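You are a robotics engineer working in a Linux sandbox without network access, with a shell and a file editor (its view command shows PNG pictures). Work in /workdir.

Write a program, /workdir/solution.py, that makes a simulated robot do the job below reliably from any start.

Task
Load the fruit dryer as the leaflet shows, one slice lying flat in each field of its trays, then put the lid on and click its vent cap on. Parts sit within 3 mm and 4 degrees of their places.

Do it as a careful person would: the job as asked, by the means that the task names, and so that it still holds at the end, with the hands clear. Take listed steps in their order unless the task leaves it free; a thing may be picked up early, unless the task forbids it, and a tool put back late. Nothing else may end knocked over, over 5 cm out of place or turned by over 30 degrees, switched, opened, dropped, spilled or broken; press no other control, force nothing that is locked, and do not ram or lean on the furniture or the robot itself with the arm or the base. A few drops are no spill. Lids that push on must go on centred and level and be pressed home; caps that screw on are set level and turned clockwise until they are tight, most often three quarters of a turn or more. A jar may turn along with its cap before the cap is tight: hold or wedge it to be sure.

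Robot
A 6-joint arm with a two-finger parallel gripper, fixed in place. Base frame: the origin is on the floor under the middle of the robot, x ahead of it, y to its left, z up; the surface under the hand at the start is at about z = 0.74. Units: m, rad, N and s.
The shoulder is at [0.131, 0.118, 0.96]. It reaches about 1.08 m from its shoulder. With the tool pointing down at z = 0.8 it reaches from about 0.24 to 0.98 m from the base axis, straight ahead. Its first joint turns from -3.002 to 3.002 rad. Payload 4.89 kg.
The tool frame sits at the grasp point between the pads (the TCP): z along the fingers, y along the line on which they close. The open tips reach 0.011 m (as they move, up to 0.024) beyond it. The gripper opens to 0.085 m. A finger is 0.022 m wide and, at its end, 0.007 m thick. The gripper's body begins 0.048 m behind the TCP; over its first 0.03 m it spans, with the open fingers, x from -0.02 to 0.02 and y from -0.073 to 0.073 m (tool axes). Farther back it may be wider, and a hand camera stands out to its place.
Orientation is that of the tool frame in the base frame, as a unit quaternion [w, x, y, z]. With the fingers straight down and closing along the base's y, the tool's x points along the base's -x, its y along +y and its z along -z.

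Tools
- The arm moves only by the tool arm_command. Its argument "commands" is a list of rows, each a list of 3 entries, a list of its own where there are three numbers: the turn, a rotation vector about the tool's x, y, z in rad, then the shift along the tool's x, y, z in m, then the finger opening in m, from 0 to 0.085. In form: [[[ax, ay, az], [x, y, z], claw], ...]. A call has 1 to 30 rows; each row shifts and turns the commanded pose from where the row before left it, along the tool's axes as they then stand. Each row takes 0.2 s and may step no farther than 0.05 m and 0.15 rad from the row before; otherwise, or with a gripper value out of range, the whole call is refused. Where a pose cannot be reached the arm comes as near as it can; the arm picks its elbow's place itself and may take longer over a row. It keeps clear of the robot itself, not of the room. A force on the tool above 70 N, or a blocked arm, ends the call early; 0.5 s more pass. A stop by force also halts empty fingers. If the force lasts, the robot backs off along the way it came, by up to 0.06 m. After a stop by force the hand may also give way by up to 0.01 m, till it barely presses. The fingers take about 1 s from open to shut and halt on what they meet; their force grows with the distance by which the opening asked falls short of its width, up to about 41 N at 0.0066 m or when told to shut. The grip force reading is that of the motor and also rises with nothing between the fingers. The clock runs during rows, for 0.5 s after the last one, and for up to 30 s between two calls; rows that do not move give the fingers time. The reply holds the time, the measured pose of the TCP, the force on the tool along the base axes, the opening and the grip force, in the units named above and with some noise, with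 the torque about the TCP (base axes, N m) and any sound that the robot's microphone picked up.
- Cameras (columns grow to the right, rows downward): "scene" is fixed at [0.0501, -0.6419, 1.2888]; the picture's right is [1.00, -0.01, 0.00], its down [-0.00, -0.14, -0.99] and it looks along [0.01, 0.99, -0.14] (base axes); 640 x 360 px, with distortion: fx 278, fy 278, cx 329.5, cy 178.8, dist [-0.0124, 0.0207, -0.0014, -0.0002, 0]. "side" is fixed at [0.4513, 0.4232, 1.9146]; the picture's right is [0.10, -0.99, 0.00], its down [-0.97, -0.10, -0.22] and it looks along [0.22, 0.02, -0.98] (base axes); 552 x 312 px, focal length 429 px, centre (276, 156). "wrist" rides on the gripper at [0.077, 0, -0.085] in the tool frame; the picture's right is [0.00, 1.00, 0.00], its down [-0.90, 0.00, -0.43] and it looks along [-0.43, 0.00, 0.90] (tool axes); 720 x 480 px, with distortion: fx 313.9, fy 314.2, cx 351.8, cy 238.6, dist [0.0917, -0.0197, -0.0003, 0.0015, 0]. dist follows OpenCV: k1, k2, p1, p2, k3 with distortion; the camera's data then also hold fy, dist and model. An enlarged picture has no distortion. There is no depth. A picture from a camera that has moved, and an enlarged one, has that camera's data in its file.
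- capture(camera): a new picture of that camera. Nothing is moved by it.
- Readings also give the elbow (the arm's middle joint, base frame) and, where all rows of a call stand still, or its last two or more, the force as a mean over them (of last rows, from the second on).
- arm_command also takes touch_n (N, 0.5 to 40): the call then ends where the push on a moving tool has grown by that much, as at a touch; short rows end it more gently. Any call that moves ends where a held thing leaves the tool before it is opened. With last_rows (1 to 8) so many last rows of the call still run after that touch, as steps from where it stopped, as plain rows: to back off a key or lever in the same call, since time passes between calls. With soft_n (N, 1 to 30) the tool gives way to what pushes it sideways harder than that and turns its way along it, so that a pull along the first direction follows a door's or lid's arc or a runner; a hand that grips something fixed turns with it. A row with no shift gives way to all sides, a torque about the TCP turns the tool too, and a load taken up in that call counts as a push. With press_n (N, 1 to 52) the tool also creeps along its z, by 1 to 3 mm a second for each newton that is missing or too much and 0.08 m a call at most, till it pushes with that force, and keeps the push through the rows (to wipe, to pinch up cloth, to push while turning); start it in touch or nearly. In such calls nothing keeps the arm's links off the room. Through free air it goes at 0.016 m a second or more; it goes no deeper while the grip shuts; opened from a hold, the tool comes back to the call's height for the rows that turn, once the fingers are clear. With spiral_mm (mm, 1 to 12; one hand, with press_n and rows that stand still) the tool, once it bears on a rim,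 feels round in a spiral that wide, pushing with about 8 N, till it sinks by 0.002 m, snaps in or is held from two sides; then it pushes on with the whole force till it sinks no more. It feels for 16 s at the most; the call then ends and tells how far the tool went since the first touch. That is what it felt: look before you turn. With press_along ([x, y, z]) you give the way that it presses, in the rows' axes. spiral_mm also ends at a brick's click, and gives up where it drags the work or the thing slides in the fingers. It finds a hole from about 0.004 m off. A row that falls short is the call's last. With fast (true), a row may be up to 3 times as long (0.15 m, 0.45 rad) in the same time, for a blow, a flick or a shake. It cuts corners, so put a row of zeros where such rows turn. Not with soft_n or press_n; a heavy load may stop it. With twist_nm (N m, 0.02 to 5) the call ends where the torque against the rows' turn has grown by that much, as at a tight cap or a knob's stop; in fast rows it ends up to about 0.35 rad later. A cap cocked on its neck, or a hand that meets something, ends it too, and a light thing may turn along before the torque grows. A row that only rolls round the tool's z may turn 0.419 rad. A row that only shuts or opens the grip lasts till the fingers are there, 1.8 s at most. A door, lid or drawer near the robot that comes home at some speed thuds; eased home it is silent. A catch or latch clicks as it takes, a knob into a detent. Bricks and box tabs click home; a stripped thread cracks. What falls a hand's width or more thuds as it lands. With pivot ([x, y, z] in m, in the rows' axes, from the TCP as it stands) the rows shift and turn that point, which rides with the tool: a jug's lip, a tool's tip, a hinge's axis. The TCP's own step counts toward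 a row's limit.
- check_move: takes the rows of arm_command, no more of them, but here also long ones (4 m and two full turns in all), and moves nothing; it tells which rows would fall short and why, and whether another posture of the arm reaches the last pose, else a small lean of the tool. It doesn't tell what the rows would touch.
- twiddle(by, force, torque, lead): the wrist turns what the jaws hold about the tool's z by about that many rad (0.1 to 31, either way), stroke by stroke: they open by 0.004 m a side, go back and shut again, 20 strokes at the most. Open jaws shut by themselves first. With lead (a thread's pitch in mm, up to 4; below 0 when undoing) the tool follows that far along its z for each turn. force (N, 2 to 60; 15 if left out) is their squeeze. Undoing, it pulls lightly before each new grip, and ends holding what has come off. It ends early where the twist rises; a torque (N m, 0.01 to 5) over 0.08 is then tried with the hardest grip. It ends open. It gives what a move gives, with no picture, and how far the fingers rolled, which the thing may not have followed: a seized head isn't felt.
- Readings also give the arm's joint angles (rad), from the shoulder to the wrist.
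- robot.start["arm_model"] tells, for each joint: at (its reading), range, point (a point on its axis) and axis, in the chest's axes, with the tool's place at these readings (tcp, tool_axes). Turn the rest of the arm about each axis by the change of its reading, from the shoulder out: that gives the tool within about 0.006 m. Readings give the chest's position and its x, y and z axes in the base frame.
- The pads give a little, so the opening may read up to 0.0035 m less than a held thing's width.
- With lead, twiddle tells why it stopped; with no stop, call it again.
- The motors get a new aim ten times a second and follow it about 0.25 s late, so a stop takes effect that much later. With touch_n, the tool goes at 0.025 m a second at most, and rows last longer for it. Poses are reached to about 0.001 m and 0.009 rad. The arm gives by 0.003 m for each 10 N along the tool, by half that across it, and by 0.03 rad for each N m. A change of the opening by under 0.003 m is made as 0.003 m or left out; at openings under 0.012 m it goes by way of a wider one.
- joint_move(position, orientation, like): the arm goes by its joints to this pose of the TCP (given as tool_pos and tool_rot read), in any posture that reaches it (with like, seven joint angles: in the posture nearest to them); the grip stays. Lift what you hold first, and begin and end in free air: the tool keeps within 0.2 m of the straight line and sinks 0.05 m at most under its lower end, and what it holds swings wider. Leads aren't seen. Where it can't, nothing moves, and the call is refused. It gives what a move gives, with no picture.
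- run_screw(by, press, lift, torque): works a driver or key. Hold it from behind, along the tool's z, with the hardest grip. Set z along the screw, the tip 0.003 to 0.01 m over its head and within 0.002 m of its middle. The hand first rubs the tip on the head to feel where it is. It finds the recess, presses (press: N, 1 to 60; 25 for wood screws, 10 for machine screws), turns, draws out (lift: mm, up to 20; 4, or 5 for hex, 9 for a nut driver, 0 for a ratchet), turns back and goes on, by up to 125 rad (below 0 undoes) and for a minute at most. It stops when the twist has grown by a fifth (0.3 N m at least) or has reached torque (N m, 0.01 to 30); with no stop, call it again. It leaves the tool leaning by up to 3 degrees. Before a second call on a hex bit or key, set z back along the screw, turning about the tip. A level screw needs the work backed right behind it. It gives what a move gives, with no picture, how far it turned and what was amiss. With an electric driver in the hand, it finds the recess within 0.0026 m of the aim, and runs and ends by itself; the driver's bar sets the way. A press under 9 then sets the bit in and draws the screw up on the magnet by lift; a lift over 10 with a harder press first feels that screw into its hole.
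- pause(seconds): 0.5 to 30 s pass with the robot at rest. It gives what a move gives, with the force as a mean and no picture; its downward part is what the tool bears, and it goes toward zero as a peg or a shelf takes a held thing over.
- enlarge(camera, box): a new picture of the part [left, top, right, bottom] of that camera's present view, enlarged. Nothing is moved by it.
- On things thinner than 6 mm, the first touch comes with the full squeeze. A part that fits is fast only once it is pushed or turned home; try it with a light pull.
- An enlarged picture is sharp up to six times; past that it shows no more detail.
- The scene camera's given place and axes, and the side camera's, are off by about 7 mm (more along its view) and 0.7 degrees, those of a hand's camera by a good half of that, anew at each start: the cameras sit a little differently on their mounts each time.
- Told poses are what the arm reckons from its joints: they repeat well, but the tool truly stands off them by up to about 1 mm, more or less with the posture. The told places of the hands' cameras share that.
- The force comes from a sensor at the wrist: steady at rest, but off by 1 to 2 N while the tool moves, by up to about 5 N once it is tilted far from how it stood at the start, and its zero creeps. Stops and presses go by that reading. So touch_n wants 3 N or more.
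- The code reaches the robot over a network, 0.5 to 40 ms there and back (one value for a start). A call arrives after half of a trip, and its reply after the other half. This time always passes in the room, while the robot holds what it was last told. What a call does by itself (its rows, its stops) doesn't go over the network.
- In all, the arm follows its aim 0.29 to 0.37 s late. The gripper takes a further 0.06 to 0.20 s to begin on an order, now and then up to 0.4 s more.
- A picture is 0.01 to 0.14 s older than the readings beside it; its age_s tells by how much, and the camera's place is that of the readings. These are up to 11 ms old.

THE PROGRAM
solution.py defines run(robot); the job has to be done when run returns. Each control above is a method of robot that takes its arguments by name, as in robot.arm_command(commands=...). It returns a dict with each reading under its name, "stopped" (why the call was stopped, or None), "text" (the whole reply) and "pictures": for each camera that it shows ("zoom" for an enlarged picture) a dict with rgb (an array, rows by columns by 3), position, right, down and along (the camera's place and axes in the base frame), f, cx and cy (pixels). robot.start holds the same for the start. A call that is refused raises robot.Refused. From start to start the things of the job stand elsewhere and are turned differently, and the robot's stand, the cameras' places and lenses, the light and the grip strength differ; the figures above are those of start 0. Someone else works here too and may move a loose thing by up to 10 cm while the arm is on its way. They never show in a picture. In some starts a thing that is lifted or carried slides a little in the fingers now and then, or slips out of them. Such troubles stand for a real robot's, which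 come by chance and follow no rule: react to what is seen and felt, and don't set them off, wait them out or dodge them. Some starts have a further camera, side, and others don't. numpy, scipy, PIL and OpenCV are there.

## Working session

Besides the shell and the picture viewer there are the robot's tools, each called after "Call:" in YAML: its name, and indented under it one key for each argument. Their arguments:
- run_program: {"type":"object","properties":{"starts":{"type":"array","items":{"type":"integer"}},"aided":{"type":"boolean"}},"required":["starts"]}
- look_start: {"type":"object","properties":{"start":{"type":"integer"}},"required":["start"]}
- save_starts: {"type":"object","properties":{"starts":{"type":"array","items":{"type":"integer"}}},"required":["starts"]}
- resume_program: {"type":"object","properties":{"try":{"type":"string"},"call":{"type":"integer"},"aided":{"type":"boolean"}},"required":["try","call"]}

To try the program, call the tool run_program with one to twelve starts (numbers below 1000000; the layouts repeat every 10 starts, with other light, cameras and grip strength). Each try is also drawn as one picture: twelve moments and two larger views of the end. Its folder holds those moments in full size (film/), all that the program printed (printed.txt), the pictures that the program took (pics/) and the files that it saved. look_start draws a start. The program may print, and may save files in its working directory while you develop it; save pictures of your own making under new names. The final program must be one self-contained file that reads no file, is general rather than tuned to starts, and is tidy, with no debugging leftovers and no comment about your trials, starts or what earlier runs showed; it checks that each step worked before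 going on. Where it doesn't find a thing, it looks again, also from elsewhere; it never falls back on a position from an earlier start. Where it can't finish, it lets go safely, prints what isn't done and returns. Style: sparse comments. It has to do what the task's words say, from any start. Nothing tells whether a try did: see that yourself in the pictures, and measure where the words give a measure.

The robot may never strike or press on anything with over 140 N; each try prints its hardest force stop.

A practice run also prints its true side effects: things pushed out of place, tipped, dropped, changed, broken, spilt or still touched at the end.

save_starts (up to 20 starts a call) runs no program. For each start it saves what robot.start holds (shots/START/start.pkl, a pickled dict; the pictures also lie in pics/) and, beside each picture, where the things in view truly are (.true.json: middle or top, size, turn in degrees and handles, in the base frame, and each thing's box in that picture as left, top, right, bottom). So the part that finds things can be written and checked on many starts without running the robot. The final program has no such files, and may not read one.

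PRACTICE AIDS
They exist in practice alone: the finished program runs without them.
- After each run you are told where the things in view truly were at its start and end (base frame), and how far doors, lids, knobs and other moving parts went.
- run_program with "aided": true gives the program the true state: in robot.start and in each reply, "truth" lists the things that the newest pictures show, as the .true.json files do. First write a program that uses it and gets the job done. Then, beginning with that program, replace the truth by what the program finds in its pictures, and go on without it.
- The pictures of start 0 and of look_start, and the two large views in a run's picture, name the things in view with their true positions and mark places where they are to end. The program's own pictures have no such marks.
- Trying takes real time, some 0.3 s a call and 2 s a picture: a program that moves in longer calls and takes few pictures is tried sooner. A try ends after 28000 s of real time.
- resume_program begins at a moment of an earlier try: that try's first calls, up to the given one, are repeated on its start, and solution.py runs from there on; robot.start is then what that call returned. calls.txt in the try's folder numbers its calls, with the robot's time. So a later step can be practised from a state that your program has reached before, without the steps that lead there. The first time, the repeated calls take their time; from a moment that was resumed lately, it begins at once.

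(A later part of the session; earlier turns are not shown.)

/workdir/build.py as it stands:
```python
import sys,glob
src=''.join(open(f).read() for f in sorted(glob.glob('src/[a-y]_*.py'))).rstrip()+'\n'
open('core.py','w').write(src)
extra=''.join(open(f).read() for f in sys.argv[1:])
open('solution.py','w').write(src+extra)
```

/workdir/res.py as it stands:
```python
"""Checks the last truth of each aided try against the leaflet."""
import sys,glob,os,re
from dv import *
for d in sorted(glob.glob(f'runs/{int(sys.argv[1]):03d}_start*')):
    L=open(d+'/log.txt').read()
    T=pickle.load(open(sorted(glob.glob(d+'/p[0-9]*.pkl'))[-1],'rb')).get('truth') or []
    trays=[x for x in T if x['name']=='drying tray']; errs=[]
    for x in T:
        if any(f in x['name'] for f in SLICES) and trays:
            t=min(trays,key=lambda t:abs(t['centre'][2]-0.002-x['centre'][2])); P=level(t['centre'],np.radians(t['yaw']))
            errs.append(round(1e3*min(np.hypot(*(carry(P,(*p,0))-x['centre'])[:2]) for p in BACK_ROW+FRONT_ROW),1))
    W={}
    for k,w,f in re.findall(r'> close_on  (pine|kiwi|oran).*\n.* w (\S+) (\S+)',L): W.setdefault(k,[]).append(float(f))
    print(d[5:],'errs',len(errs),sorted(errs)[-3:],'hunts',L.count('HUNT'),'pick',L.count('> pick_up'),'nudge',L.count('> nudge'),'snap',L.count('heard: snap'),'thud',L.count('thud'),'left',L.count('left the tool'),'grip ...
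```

View /workdir/v/a.png

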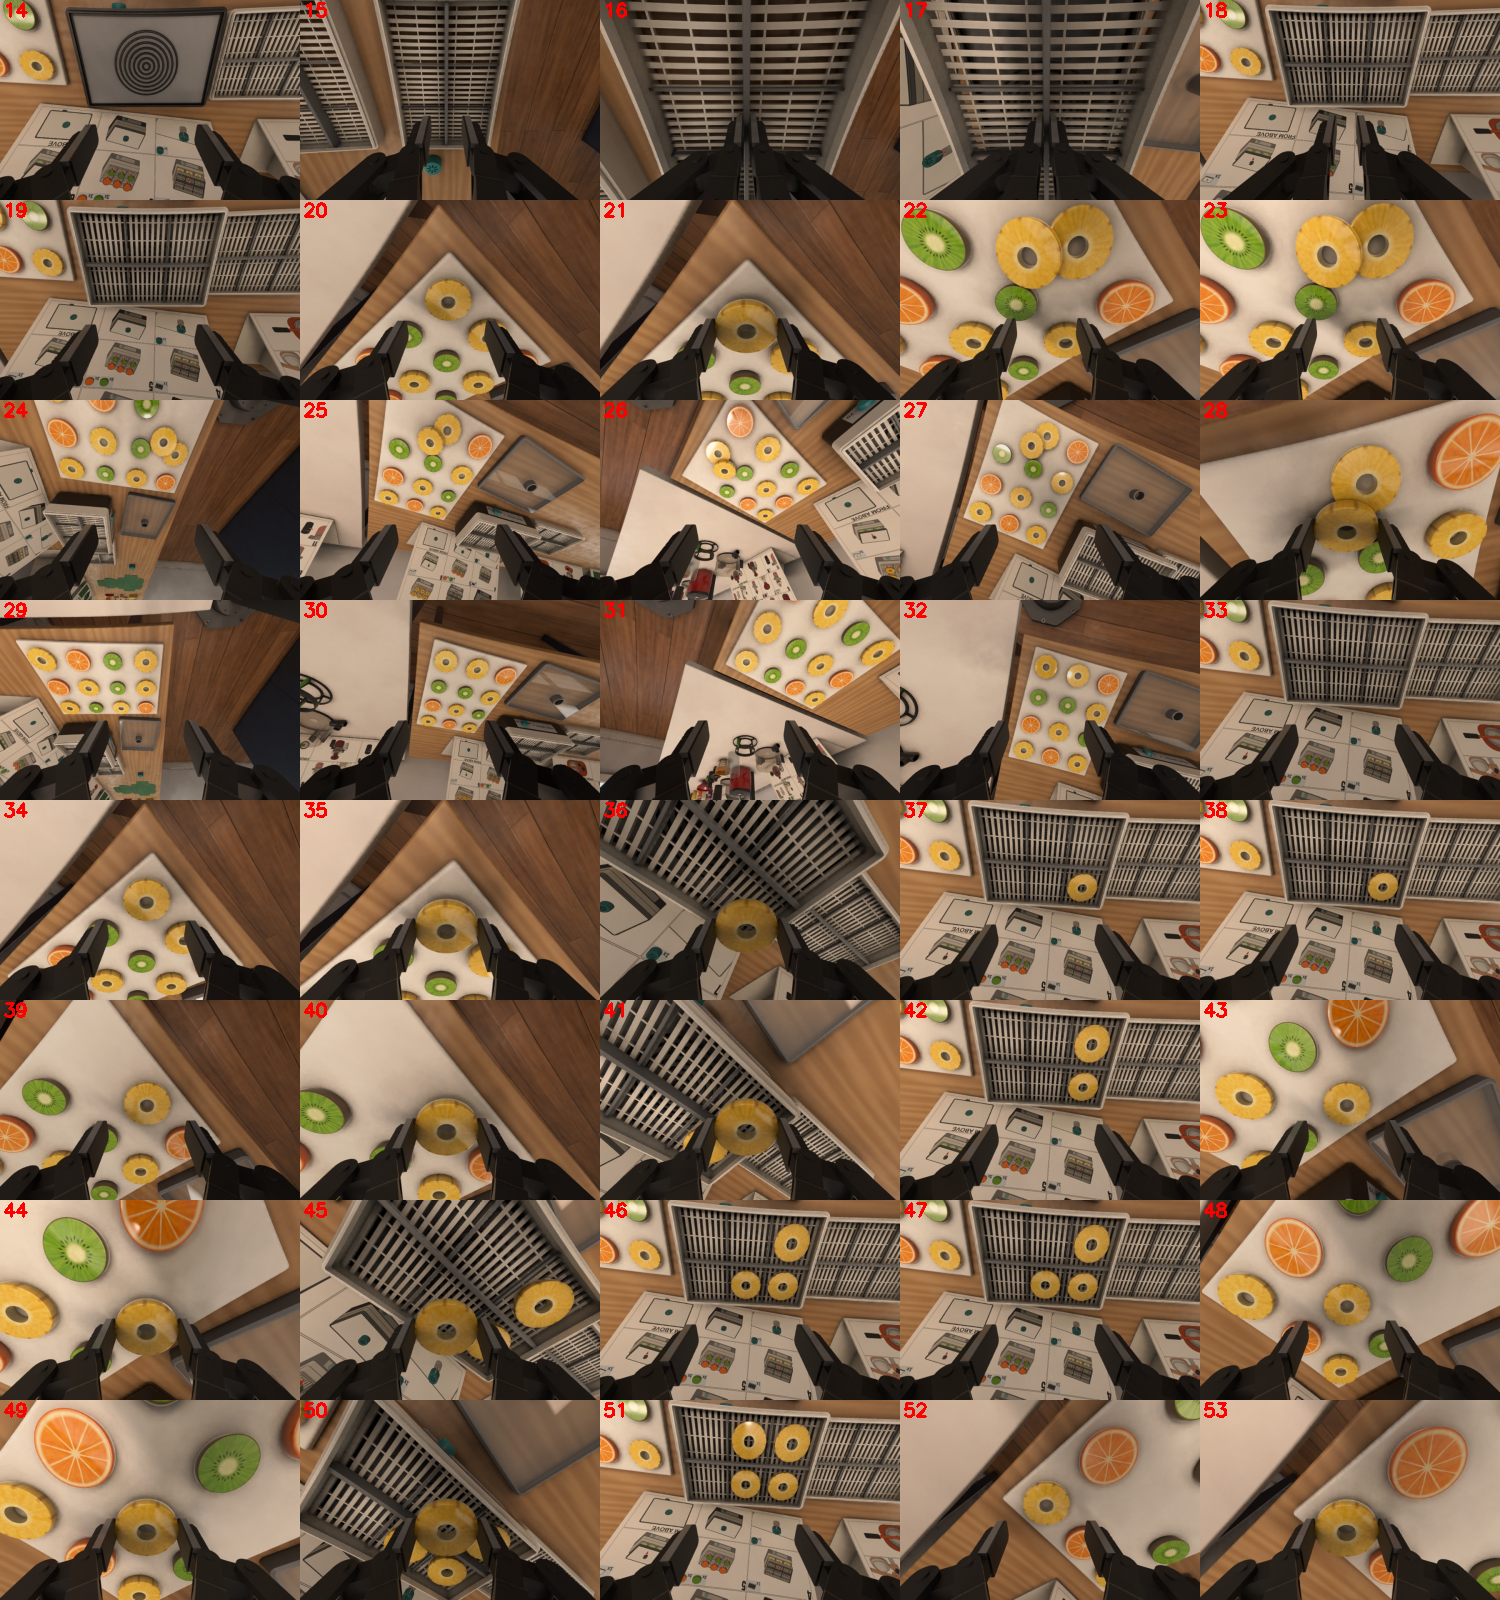

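Call:
run_program:
  starts: [1,12,23,4,16,28]
  aided: true

```text
start 1: the program ran to its end; ended at 1573 s after 745 calls; force stops 0; side effects: none; picture: runs/051_start1/film.png
truly, at the start (base frame, m): fruit dryer base middle [0.768, 0.44, 0.771], turned -89.0 degrees; drying tray middle [0.554, 0.72, 0.756], turned -89.0 degrees; pineapple ring middle [0.762, 0.258, 0.757], turned -89.0 degrees; pineapple ring middle [0.68, 0.172, 0.757], turned -22.0 degrees; pineapple ring middle [0.515, 0.083, 0.757], turned 45.0 degrees; pineapple ring middle [0.766, 0.09, 0.757], turned 112.0 degrees; pineapple ring middle [0.594, 0.254, 0.757], turned 179.0 degrees; pineapple ring middle [0.512, 0.167, 0.757], turned -114.0 degrees; drying tray middle [0.775, 0.705, 0.756], turned -99.0 degrees; orange slice middle [0.683, 0.088, 0.757], turned -89.0 degrees; orange slice middle [0.51, 0.251, 0.757], turned -22.0 degrees; orange slice middle [0.764, 0.174, 0.757], turned 45.0 degrees; kiwi slice middle [0.678, 0.256, 0.757], turned 112.0 degrees; kiwi slice middle [0.599, 0.086, 0.757], turned 179.0 degrees; kiwi slice middle [0.596, 0.17, 0.757], turned -114.0 degrees; dryer lid middle [0.568, 0.44, 0.758], turned -90.0 degrees
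truly, at the end (base frame, m): fruit dryer base middle [0.768, 0.44, 0.771], turned -89.0 degrees; drying tray middle [0.773, 0.439, 0.814], turned -89.0 degrees; pineapple ring middle [0.736, 0.365, 0.812], turned -107.0 degrees; pineapple ring middle [0.734, 0.439, 0.812], turned -24.0 degrees; pineapple ring middle [0.81, 0.515, 0.812], turned 46.0 degrees; pineapple ring middle [0.813, 0.367, 0.812], turned 108.0 degrees; pineapple ring middle [0.811, 0.44, 0.812], turned -180.0 degrees; pineapple ring middle [0.733, 0.513, 0.812], turned -114.0 degrees; drying tray middle [0.773, 0.439, 0.842], turned -89.0 degrees; orange slice middle [0.813, 0.44, 0.84], turned -78.0 degrees; orange slice middle [0.811, 0.514, 0.84], turned -14.0 degrees; orange slice middle [0.814, 0.365, 0.84], turned 37.0 degrees; kiwi slice middle [0.736, 0.364, 0.84], turned 124.0 degrees; kiwi slice middle [0.732, 0.512, 0.84], turned -8.0 degrees; kiwi slice middle [0.734, 0.437, 0.84], turned -130.0 degrees; dryer lid middle [0.773, 0.439, 0.872], turned -89.0 degrees
Looking again: the pineapple does not lie in the fingers as it should
Looking again: the pineapple does not lie in the fingers as it should
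Looking again: the pineapple does not lie in the fingers as it should
Looking again: the kiwi does not lie in the fingers as it should
Looking again: the fingers missed the kiwi
Looking again: the fingers missed the kiwi
Looking again: the fingers missed the kiwi
Looking again: the orange does not lie in the fingers as it should
Looking again: the orange does not lie in the fingers as it should
Looking again: the kiwi does not lie in the fingers as it should
Looking again: the orange does not lie in the fingers as it should
Looking again: the orange is hard to reach
The dryer is loaded and closed; its cap clicked.
calls {'pic': 210, 'call': 745} real 2344 cpu 273

start 12: the program ran to its end; ended at 852 s after 445 calls; force stops 0; side effects: none; picture: runs/051_start12/film.png
truly, at the start (base frame, m): fruit dryer base middle [0.765, 0.456, 0.771], turned -89.0 degrees; drying tray middle [0.565, 0.708, 0.756], turned -95.0 degrees; pineapple ring middle [0.797, 0.253, 0.757], turned -87.0 degrees; pineapple ring middle [0.718, 0.164, 0.757], turned -20.0 degrees; pineapple ring middle [0.556, 0.071, 0.757], turned 47.0 degrees; pineapple ring middle [0.807, 0.086, 0.757], turned 114.0 degrees; pineapple ring middle [0.629, 0.243, 0.757], turned -179.0 degrees; pineapple ring middle [0.55, 0.154, 0.757], turned -112.0 degrees; drying tray middle [0.782, 0.719, 0.756], turned -87.0 degrees; orange slice middle [0.723, 0.081, 0.757], turned -87.0 degrees; orange slice middle [0.545, 0.238, 0.757], turned -20.0 degrees; orange slice middle [0.802, 0.169, 0.757], turned 47.0 degrees; kiwi slice middle [0.713, 0.248, 0.757], turned 114.0 degrees; kiwi slice middle [0.639, 0.076, 0.757], turned -179.0 degrees; kiwi slice middle [0.634, 0.159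, 0.757], turned -112.0 degrees; dryer lid middle [0.568, 0.44, 0.758], turned -90.0 degrees
truly, at the end (base frame, m): fruit dryer base middle [0.765, 0.456, 0.771], turned -89.0 degrees; drying tray middle [0.77, 0.456, 0.814], turned -89.0 degrees; pineapple ring middle [0.733, 0.382, 0.812], turned -91.0 degrees; pineapple ring middle [0.809, 0.458, 0.812], turned -24.0 degrees; pineapple ring middle [0.808, 0.53, 0.812], turned 47.0 degrees; pineapple ring middle [0.731, 0.456, 0.812], turned 111.0 degrees; pineapple ring middle [0.809, 0.383, 0.812], turned -179.0 degrees; pineapple ring middle [0.729, 0.529, 0.812], turned -112.0 degrees; drying tray middle [0.77, 0.456, 0.842], turned -89.0 degrees; orange slice middle [0.809, 0.457, 0.84], turned -90.0 degrees; orange slice middle [0.809, 0.531, 0.84], turned -24.0 degrees; orange slice middle [0.811, 0.383, 0.84], turned 51.0 degrees; kiwi slice middle [0.733, 0.381, 0.84], turned 127.0 degrees; kiwi slice middle [0.731, 0.53, 0.84], turned 177.0 degrees; kiwi slice middle [0.732, 0.455, 0.84], turned -105.0 degrees; dryer lid middle [0.771, 0.456, 0.872], turned -89.0 degrees
Looking again: the pineapple does not lie in the fingers as it should
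Looking again: the kiwi does not lie in the fingers as it should
Looking again: the orange does not lie in the fingers as it should
The dryer is loaded and closed; its cap clicked.
calls {'pic': 117, 'call': 445} real 1243 cpu 87

start 23: the program ran to its end; ended at 1050 s after 547 calls; force stops 0; side effects: none; picture: runs/051_start23/film.png
truly, at the start (base frame, m): fruit dryer base middle [0.761, 0.44, 0.771], turned -90.0 degrees; drying tray middle [0.585, 0.72, 0.756], turned -91.0 degrees; pineapple ring middle [0.761, 0.258, 0.757], turned -90.0 degrees; pineapple ring middle [0.676, 0.174, 0.757], turned -23.0 degrees; pineapple ring middle [0.508, 0.09, 0.757], turned 44.0 degrees; pineapple ring middle [0.76, 0.09, 0.757], turned 111.0 degrees; pineapple ring middle [0.593, 0.258, 0.757], turned 178.0 degrees; pineapple ring middle [0.508, 0.174, 0.757], turned -115.0 degrees; drying tray middle [0.778, 0.713, 0.756], turned -84.0 degrees; orange slice middle [0.676, 0.09, 0.757], turned -90.0 degrees; orange slice middle [0.509, 0.258, 0.757], turned -23.0 degrees; orange slice middle [0.76, 0.174, 0.757], turned 44.0 degrees; kiwi slice middle [0.677, 0.258, 0.757], turned 111.0 degrees; kiwi slice middle [0.592, 0.09, 0.757], turned 178.0 degrees; kiwi slice middle [0.592, 0.174, 0.757], turned -115.0 degrees; dryer lid middle [0.57, 0.441, 0.758], turned -89.0 degrees
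truly, at the end (base frame, m): fruit dryer base middle [0.761, 0.44, 0.771], turned -90.0 degrees; drying tray middle [0.765, 0.44, 0.814], turned -90.0 degrees; pineapple ring middle [0.806, 0.366, 0.812], turned -108.0 degrees; pineapple ring middle [0.805, 0.44, 0.812], turned -28.0 degrees; pineapple ring middle [0.804, 0.514, 0.812], turned 44.0 degrees; pineapple ring middle [0.727, 0.44, 0.812], turned 107.0 degrees; pineapple ring middle [0.726, 0.366, 0.812], turned 180.0 degrees; pineapple ring middle [0.727, 0.513, 0.812], turned -115.0 degrees; drying tray middle [0.765, 0.44, 0.842], turned -90.0 degrees; orange slice middle [0.804, 0.44, 0.84], turned -83.0 degrees; orange slice middle [0.804, 0.513, 0.84], turned -148.0 degrees; orange slice middle [0.804, 0.366, 0.84], turned 37.0 degrees; kiwi slice middle [0.727, 0.366, 0.84], turned 122.0 degrees; kiwi slice middle [0.727, 0.513, 0.84], turned 174.0 degrees; kiwi slice middle [0.726, 0.44, 0.84], turned -108.0 degrees; dryer lid middle [0.766, 0.44, 0.872], turned -90.0 degrees
Looking again: the pineapple does not lie in the fingers as it should
Looking again: the orange does not lie in the fingers as it should
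Looking again: the orange does not lie in the fingers as it should
Looking again: the kiwi does not lie in the fingers as it should
Looking again: the kiwi does not lie in the fingers as it should
The dryer is loaded and closed; its cap clicked.
calls {'pic': 146, 'call': 547} real 1482 cpu 135

start 4: the program ran to its end; ended at 932 s after 486 calls; force stops 0; side effects: none; picture: runs/051_start4/film.png
truly, at the start (base frame, m): fruit dryer base middle [0.767, 0.432, 0.771], turned -86.0 degrees; drying tray middle [0.565, 0.716, 0.756], turned -90.0 degrees; pineapple ring middle [0.798, 0.245, 0.757], turned -90.0 degrees; pineapple ring middle [0.714, 0.161, 0.757], turned -23.0 degrees; pineapple ring middle [0.545, 0.079, 0.757], turned 44.0 degrees; pineapple ring middle [0.797, 0.077, 0.757], turned 111.0 degrees; pineapple ring middle [0.63, 0.246, 0.757], turned 178.0 degrees; pineapple ring middle [0.546, 0.163, 0.757], turned -115.0 degrees; drying tray middle [0.768, 0.692, 0.756], turned -92.0 degrees; orange slice middle [0.713, 0.077, 0.757], turned -90.0 degrees; orange slice middle [0.546, 0.247, 0.757], turned -23.0 degrees; orange slice middle [0.798, 0.161, 0.757], turned 44.0 degrees; kiwi slice middle [0.714, 0.245, 0.757], turned 111.0 degrees; kiwi slice middle [0.629, 0.078, 0.757], turned 178.0 degrees; kiwi slice middle [0.63, 0.162, 0.757], turned -115.0 degrees; dryer lid middle [0.568, 0.445, 0.758], turned -91.0 degrees
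truly, at the end (base frame, m): fruit dryer base middle [0.767, 0.432, 0.771], turned -86.0 degrees; drying tray middle [0.772, 0.432, 0.814], turned -86.0 degrees; pineapple ring middle [0.738, 0.356, 0.812], turned -94.0 degrees; pineapple ring middle [0.733, 0.429, 0.812], turned -29.0 degrees; pineapple ring middle [0.804, 0.51, 0.812], turned 43.0 degrees; pineapple ring middle [0.816, 0.362, 0.812], turned 106.0 degrees; pineapple ring middle [0.811, 0.435, 0.812], turned 178.0 degrees; pineapple ring middle [0.727, 0.504, 0.812], turned -116.0 degrees; drying tray middle [0.772, 0.432, 0.842], turned -86.0 degrees; orange slice middle [0.81, 0.435, 0.84], turned -95.0 degrees; orange slice middle [0.816, 0.361, 0.84], turned 3.0 degrees; orange slice middle [0.805, 0.509, 0.84], turned 32.0 degrees; kiwi slice middle [0.738, 0.355, 0.84], turned 40.0 degrees; kiwi slice middle [0.726, 0.502, 0.84], turned 174.0 degrees; kiwi slice middle [0.732, 0.429, 0.84], turned -127.0 degrees; dryer lid middle [0.772, 0.432, 0.872], turned -86.0 degrees
Looking again: the pineapple does not lie in the fingers as it should
Looking again: the orange does not lie in the fingers as it should
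Looking again: the orange does not lie in the fingers as it should
Looking again: the kiwi does not lie in the fingers as it should
The dryer is loaded and closed; its cap clicked.
calls {'pic': 131, 'call': 486} real 1431 cpu 104

start 16: the program ran to its end; ended at 1117 s after 584 calls; force stops 0; side effects: none; picture: runs/051_start16/film.png
truly, at the start (base frame, m): fruit dryer base middle [0.775, 0.456, 0.771], turned -89.0 degrees; drying tray middle [0.566, 0.722, 0.756], turned -89.0 degrees; pineapple ring middle [0.815, 0.261, 0.757], turned -91.0 degrees; pineapple ring middle [0.731, 0.178, 0.757], turned -24.0 degrees; pineapple ring middle [0.562, 0.095, 0.757], turned 43.0 degrees; pineapple ring middle [0.814, 0.093, 0.757], turned 110.0 degrees; pineapple ring middle [0.647, 0.263, 0.757], turned 177.0 degrees; pineapple ring middle [0.563, 0.179, 0.757], turned -116.0 degrees; drying tray middle [0.774, 0.714, 0.756], turned -89.0 degrees; orange slice middle [0.73, 0.094, 0.757], turned -91.0 degrees; orange slice middle [0.563, 0.263, 0.757], turned -24.0 degrees; orange slice middle [0.815, 0.177, 0.757], turned 43.0 degrees; kiwi slice middle [0.731, 0.262, 0.757], turned 110.0 degrees; kiwi slice middle [0.646, 0.095, 0.757], turned 177.0 degrees; kiwi slice middle [0.647, 0.179, 0.757], turned -116.0 degrees; dryer lid middle [0.579, 0.448, 0.758], turned -93.0 degrees
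truly, at the end (base frame, m): fruit dryer base middle [0.775, 0.456, 0.771], turned -89.0 degrees; drying tray middle [0.78, 0.455, 0.814], turned -89.0 degrees; pineapple ring middle [0.743, 0.38, 0.812], turned 111.0 degrees; pineapple ring middle [0.741, 0.455, 0.812], turned -24.0 degrees; pineapple ring middle [0.817, 0.53, 0.812], turned 43.0 degrees; pineapple ring middle [0.822, 0.382, 0.812], turned 102.0 degrees; pineapple ring middle [0.82, 0.456, 0.812], turned 178.0 degrees; pineapple ring middle [0.74, 0.528, 0.812], turned -116.0 degrees; drying tray middle [0.78, 0.455, 0.842], turned -89.0 degrees; orange slice middle [0.82, 0.382, 0.84], turned -92.0 degrees; orange slice middle [0.816, 0.53, 0.84], turned -10.0 degrees; orange slice middle [0.82, 0.456, 0.84], turned 36.0 degrees; kiwi slice middle [0.743, 0.379, 0.84], turned 109.0 degrees; kiwi slice middle [0.739, 0.528, 0.84], turned -170.0 degrees; kiwi slice middle [0.741, 0.453, 0.84], turned 176.0 degrees; dryer lid middle [0.78, 0.455, 0.872], turned -89.0 degrees
Looking again: the pineapple does not lie in the fingers as it should
Looking again: the pineapple does not lie in the fingers as it should
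Looking again: the fingers met something above the orange
Looking again: the orange does not lie in the fingers as it should
Looking again: the kiwi does not lie in the fingers as it should
Looking again: the orange does not lie in the fingers as it should
Looking again: the kiwi does not lie in the fingers as it should
The dryer is loaded and closed; its cap clicked.
calls {'pic': 158, 'call': 584} real 1742 cpu 154

start 28: the program ran to its end; ended at 1273 s after 658 calls; force stops 0; side effects: none; picture: runs/051_start28/film.png
truly, at the start (base frame, m): fruit dryer base middle [0.761, 0.429, 0.771], turned -89.0 degrees; drying tray middle [0.577, 0.713, 0.756], turned -89.0 degrees; pineapple ring middle [0.761, 0.25, 0.757], turned -87.0 degrees; pineapple ring middle [0.681, 0.162, 0.757], turned -20.0 degrees; pineapple ring middle [0.517, 0.071, 0.757], turned 47.0 degrees; pineapple ring middle [0.769, 0.082, 0.757], turned 114.0 degrees; pineapple ring middle [0.593, 0.242, 0.757], turned -179.0 degrees; pineapple ring middle [0.513, 0.155, 0.757], turned -112.0 degrees; drying tray middle [0.777, 0.7, 0.756], turned -83.0 degrees; orange slice middle [0.685, 0.078, 0.757], turned -87.0 degrees; orange slice middle [0.51, 0.239, 0.757], turned -20.0 degrees; orange slice middle [0.765, 0.166, 0.757], turned 47.0 degrees; kiwi slice middle [0.677, 0.246, 0.757], turned 114.0 degrees; kiwi slice middle [0.601, 0.074, 0.757], turned -179.0 degrees; kiwi slice middle [0.597, 0.158, 0.757], turned -112.0 degrees; dryer lid middle [0.56, 0.449, 0.758], turned -89.0 degrees
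truly, at the end (base frame, m): fruit dryer base middle [0.761, 0.429, 0.771], turned -89.0 degrees; drying tray middle [0.765, 0.429, 0.814], turned -89.0 degrees; pineapple ring middle [0.727, 0.355, 0.812], turned -100.0 degrees; pineapple ring middle [0.726, 0.429, 0.812], turned -35.0 degrees; pineapple ring middle [0.803, 0.504, 0.812], turned 47.0 degrees; pineapple ring middle [0.805, 0.357, 0.812], turned 101.0 degrees; pineapple ring middle [0.804, 0.431, 0.812], turned 177.0 degrees; pineapple ring middle [0.724, 0.503, 0.812], turned -92.0 degrees; drying tray middle [0.764, 0.43, 0.842], turned -89.0 degrees; orange slice middle [0.804, 0.431, 0.84], turned -106.0 degrees; orange slice middle [0.803, 0.505, 0.84], turned -29.0 degrees; orange slice middle [0.805, 0.358, 0.84], turned 57.0 degrees; kiwi slice middle [0.725, 0.429, 0.84], turned 124.0 degrees; kiwi slice middle [0.724, 0.504, 0.84], turned 168.0 degrees; kiwi slice middle [0.726, 0.355, 0.84], turned -109.0 degrees; dryer lid middle [0.764, 0.429, 0.872], turned -89.0 degrees
Looking again: the pineapple does not lie in the fingers as it should
Looking again: the pineapple does not lie in the fingers as it should
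Looking again: the tray does not lie in the fingers as it should
Looking again: the kiwi does not lie in the fingers as it should
Looking again: the orange does not lie in the fingers as it should
Looking again: the kiwi does not lie in the fingers as it should
Looking again: the orange is not where it was
Looking again: the lid does not lie in the fingers as it should
The dryer is loaded and closed; its cap clicked.
calls {'pic': 176, 'call': 658} real 1994 cpu 174
```

```bash
cd /workdir; python build.py; cmp solution.py keep_clean2.py && echo "identical to the tested file"; ls runs/050_start222360; for f in runs/050_start222360/*.py; do [ -f "$f" ] && cmp "$f" solution.py && echo "same as $f"; done; python -m py_compile solution.py && echo compiles; grep -n -E 'open\(|pickle|truth|_log|imwrite|np\.save|np\.load' solution.py; wc -l solution.py; tail -18 solution.py; python res.py 51; cat runs/050_*/printed.txt | sort | uniq -c
```

```text
identical to the tested file
calls.txt
film
film.png
pics
printed.txt
solution.py
same as runs/050_start222360/solution.py
compiles
1932 solution.py


def run(robot):
    job, best, idle = Job(robot), (0, 0), 0
    while job.done < len(STEPS) and idle < 25:
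        try:
            job.advance()
        except (Mishap, ValueError) as mishap:
            print(f'Looking again: {mishap}')
            job.hand.let_go()
            job.bench.askew = job.random.uniform(-0.25, 0.25)
        progress = job.done, len(job.bench.laid)
        best, idle = max(best, progress), 0 if progress > best else idle + 1
    if job.done < len(STEPS):
        job.hand.let_go()
        print('Not done: ' + ', '.join(STEPS[job.done:]))
    else:
        print('The dryer is loaded and closed; its cap', 'clicked.' if job.arm.heard_snap else 'is at its full depth.')
051_start1 errs 12 [np.float64(1.3), np.float64(1.3), np.float64(1.5)] hunts 21 pick 0 nudge 6 snap 1 thud 3 left 6 grip {'pine': (0.0, 5.6), 'kiwi': (0.1, 1.4), 'oran': (0.2, 1.2)}
051_start12 errs 12 [np.float64(1.3), np.float64(1.3), np.float64(1.5)] hunts 5 pick 0 nudge 3 snap 1 thud 2 left 0 grip {'pine': (0.1, 3.0), 'kiwi': (0.4, 1.1), 'oran': (0.1, 1.5)}
051_start16 errs 12 [np.float64(1.5), np.float64(1.7), np.float64(1.7)] hunts 11 pick 0 nudge 5 snap 1 thud 2 left 1 grip {'pine': (0.0, 1.8), 'kiwi': (0.7, 1.2), 'oran': (0.1, 1.2)}
051_start23 errs 12 [np.float64(1.4), np.float64(1.4), np.float64(2.0)] hunts 9 pick 0 nudge 7 snap 1 thud 3 left 1 grip {'pine': (0.1, 2.7), 'kiwi': (0.1, 1.1), 'oran': (0.1, 1.1)}
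051_start28 errs 12 [np.float64(1.3), np.float64(1.3), np.float64(1.5)] hunts 13 pick 0 nudge 2 snap 1 thud 1 left 3 grip {'pine': (0.0, 2.2), 'kiwi': (0.3, 0.8), 'oran': (0.0, 0.6)}
051_start4 errs 12 [np.float64(1.3), np.float64(2.2), np.float64(2.3)] hunts 8 pick 0 nudge 4 snap 1 thud 0 left 0 grip {'pine': (0.0, 3.0), 'kiwi': (0.4, 0.8), 'oran': (0.4, 1.1)}
      1 Looking again: the fingers met something above the tray
      1 Looking again: the kiwi is not where it was
      1 Looking again: the orange is not where it was
      1 Looking again: the pineapple does not lie in the fingers as it should
      3 Looking again: the pineapple is not where it was
      3 Looking again: the tray does not lie in the fingers as it should
     12 The dryer is loaded and closed; its cap clicked.
```

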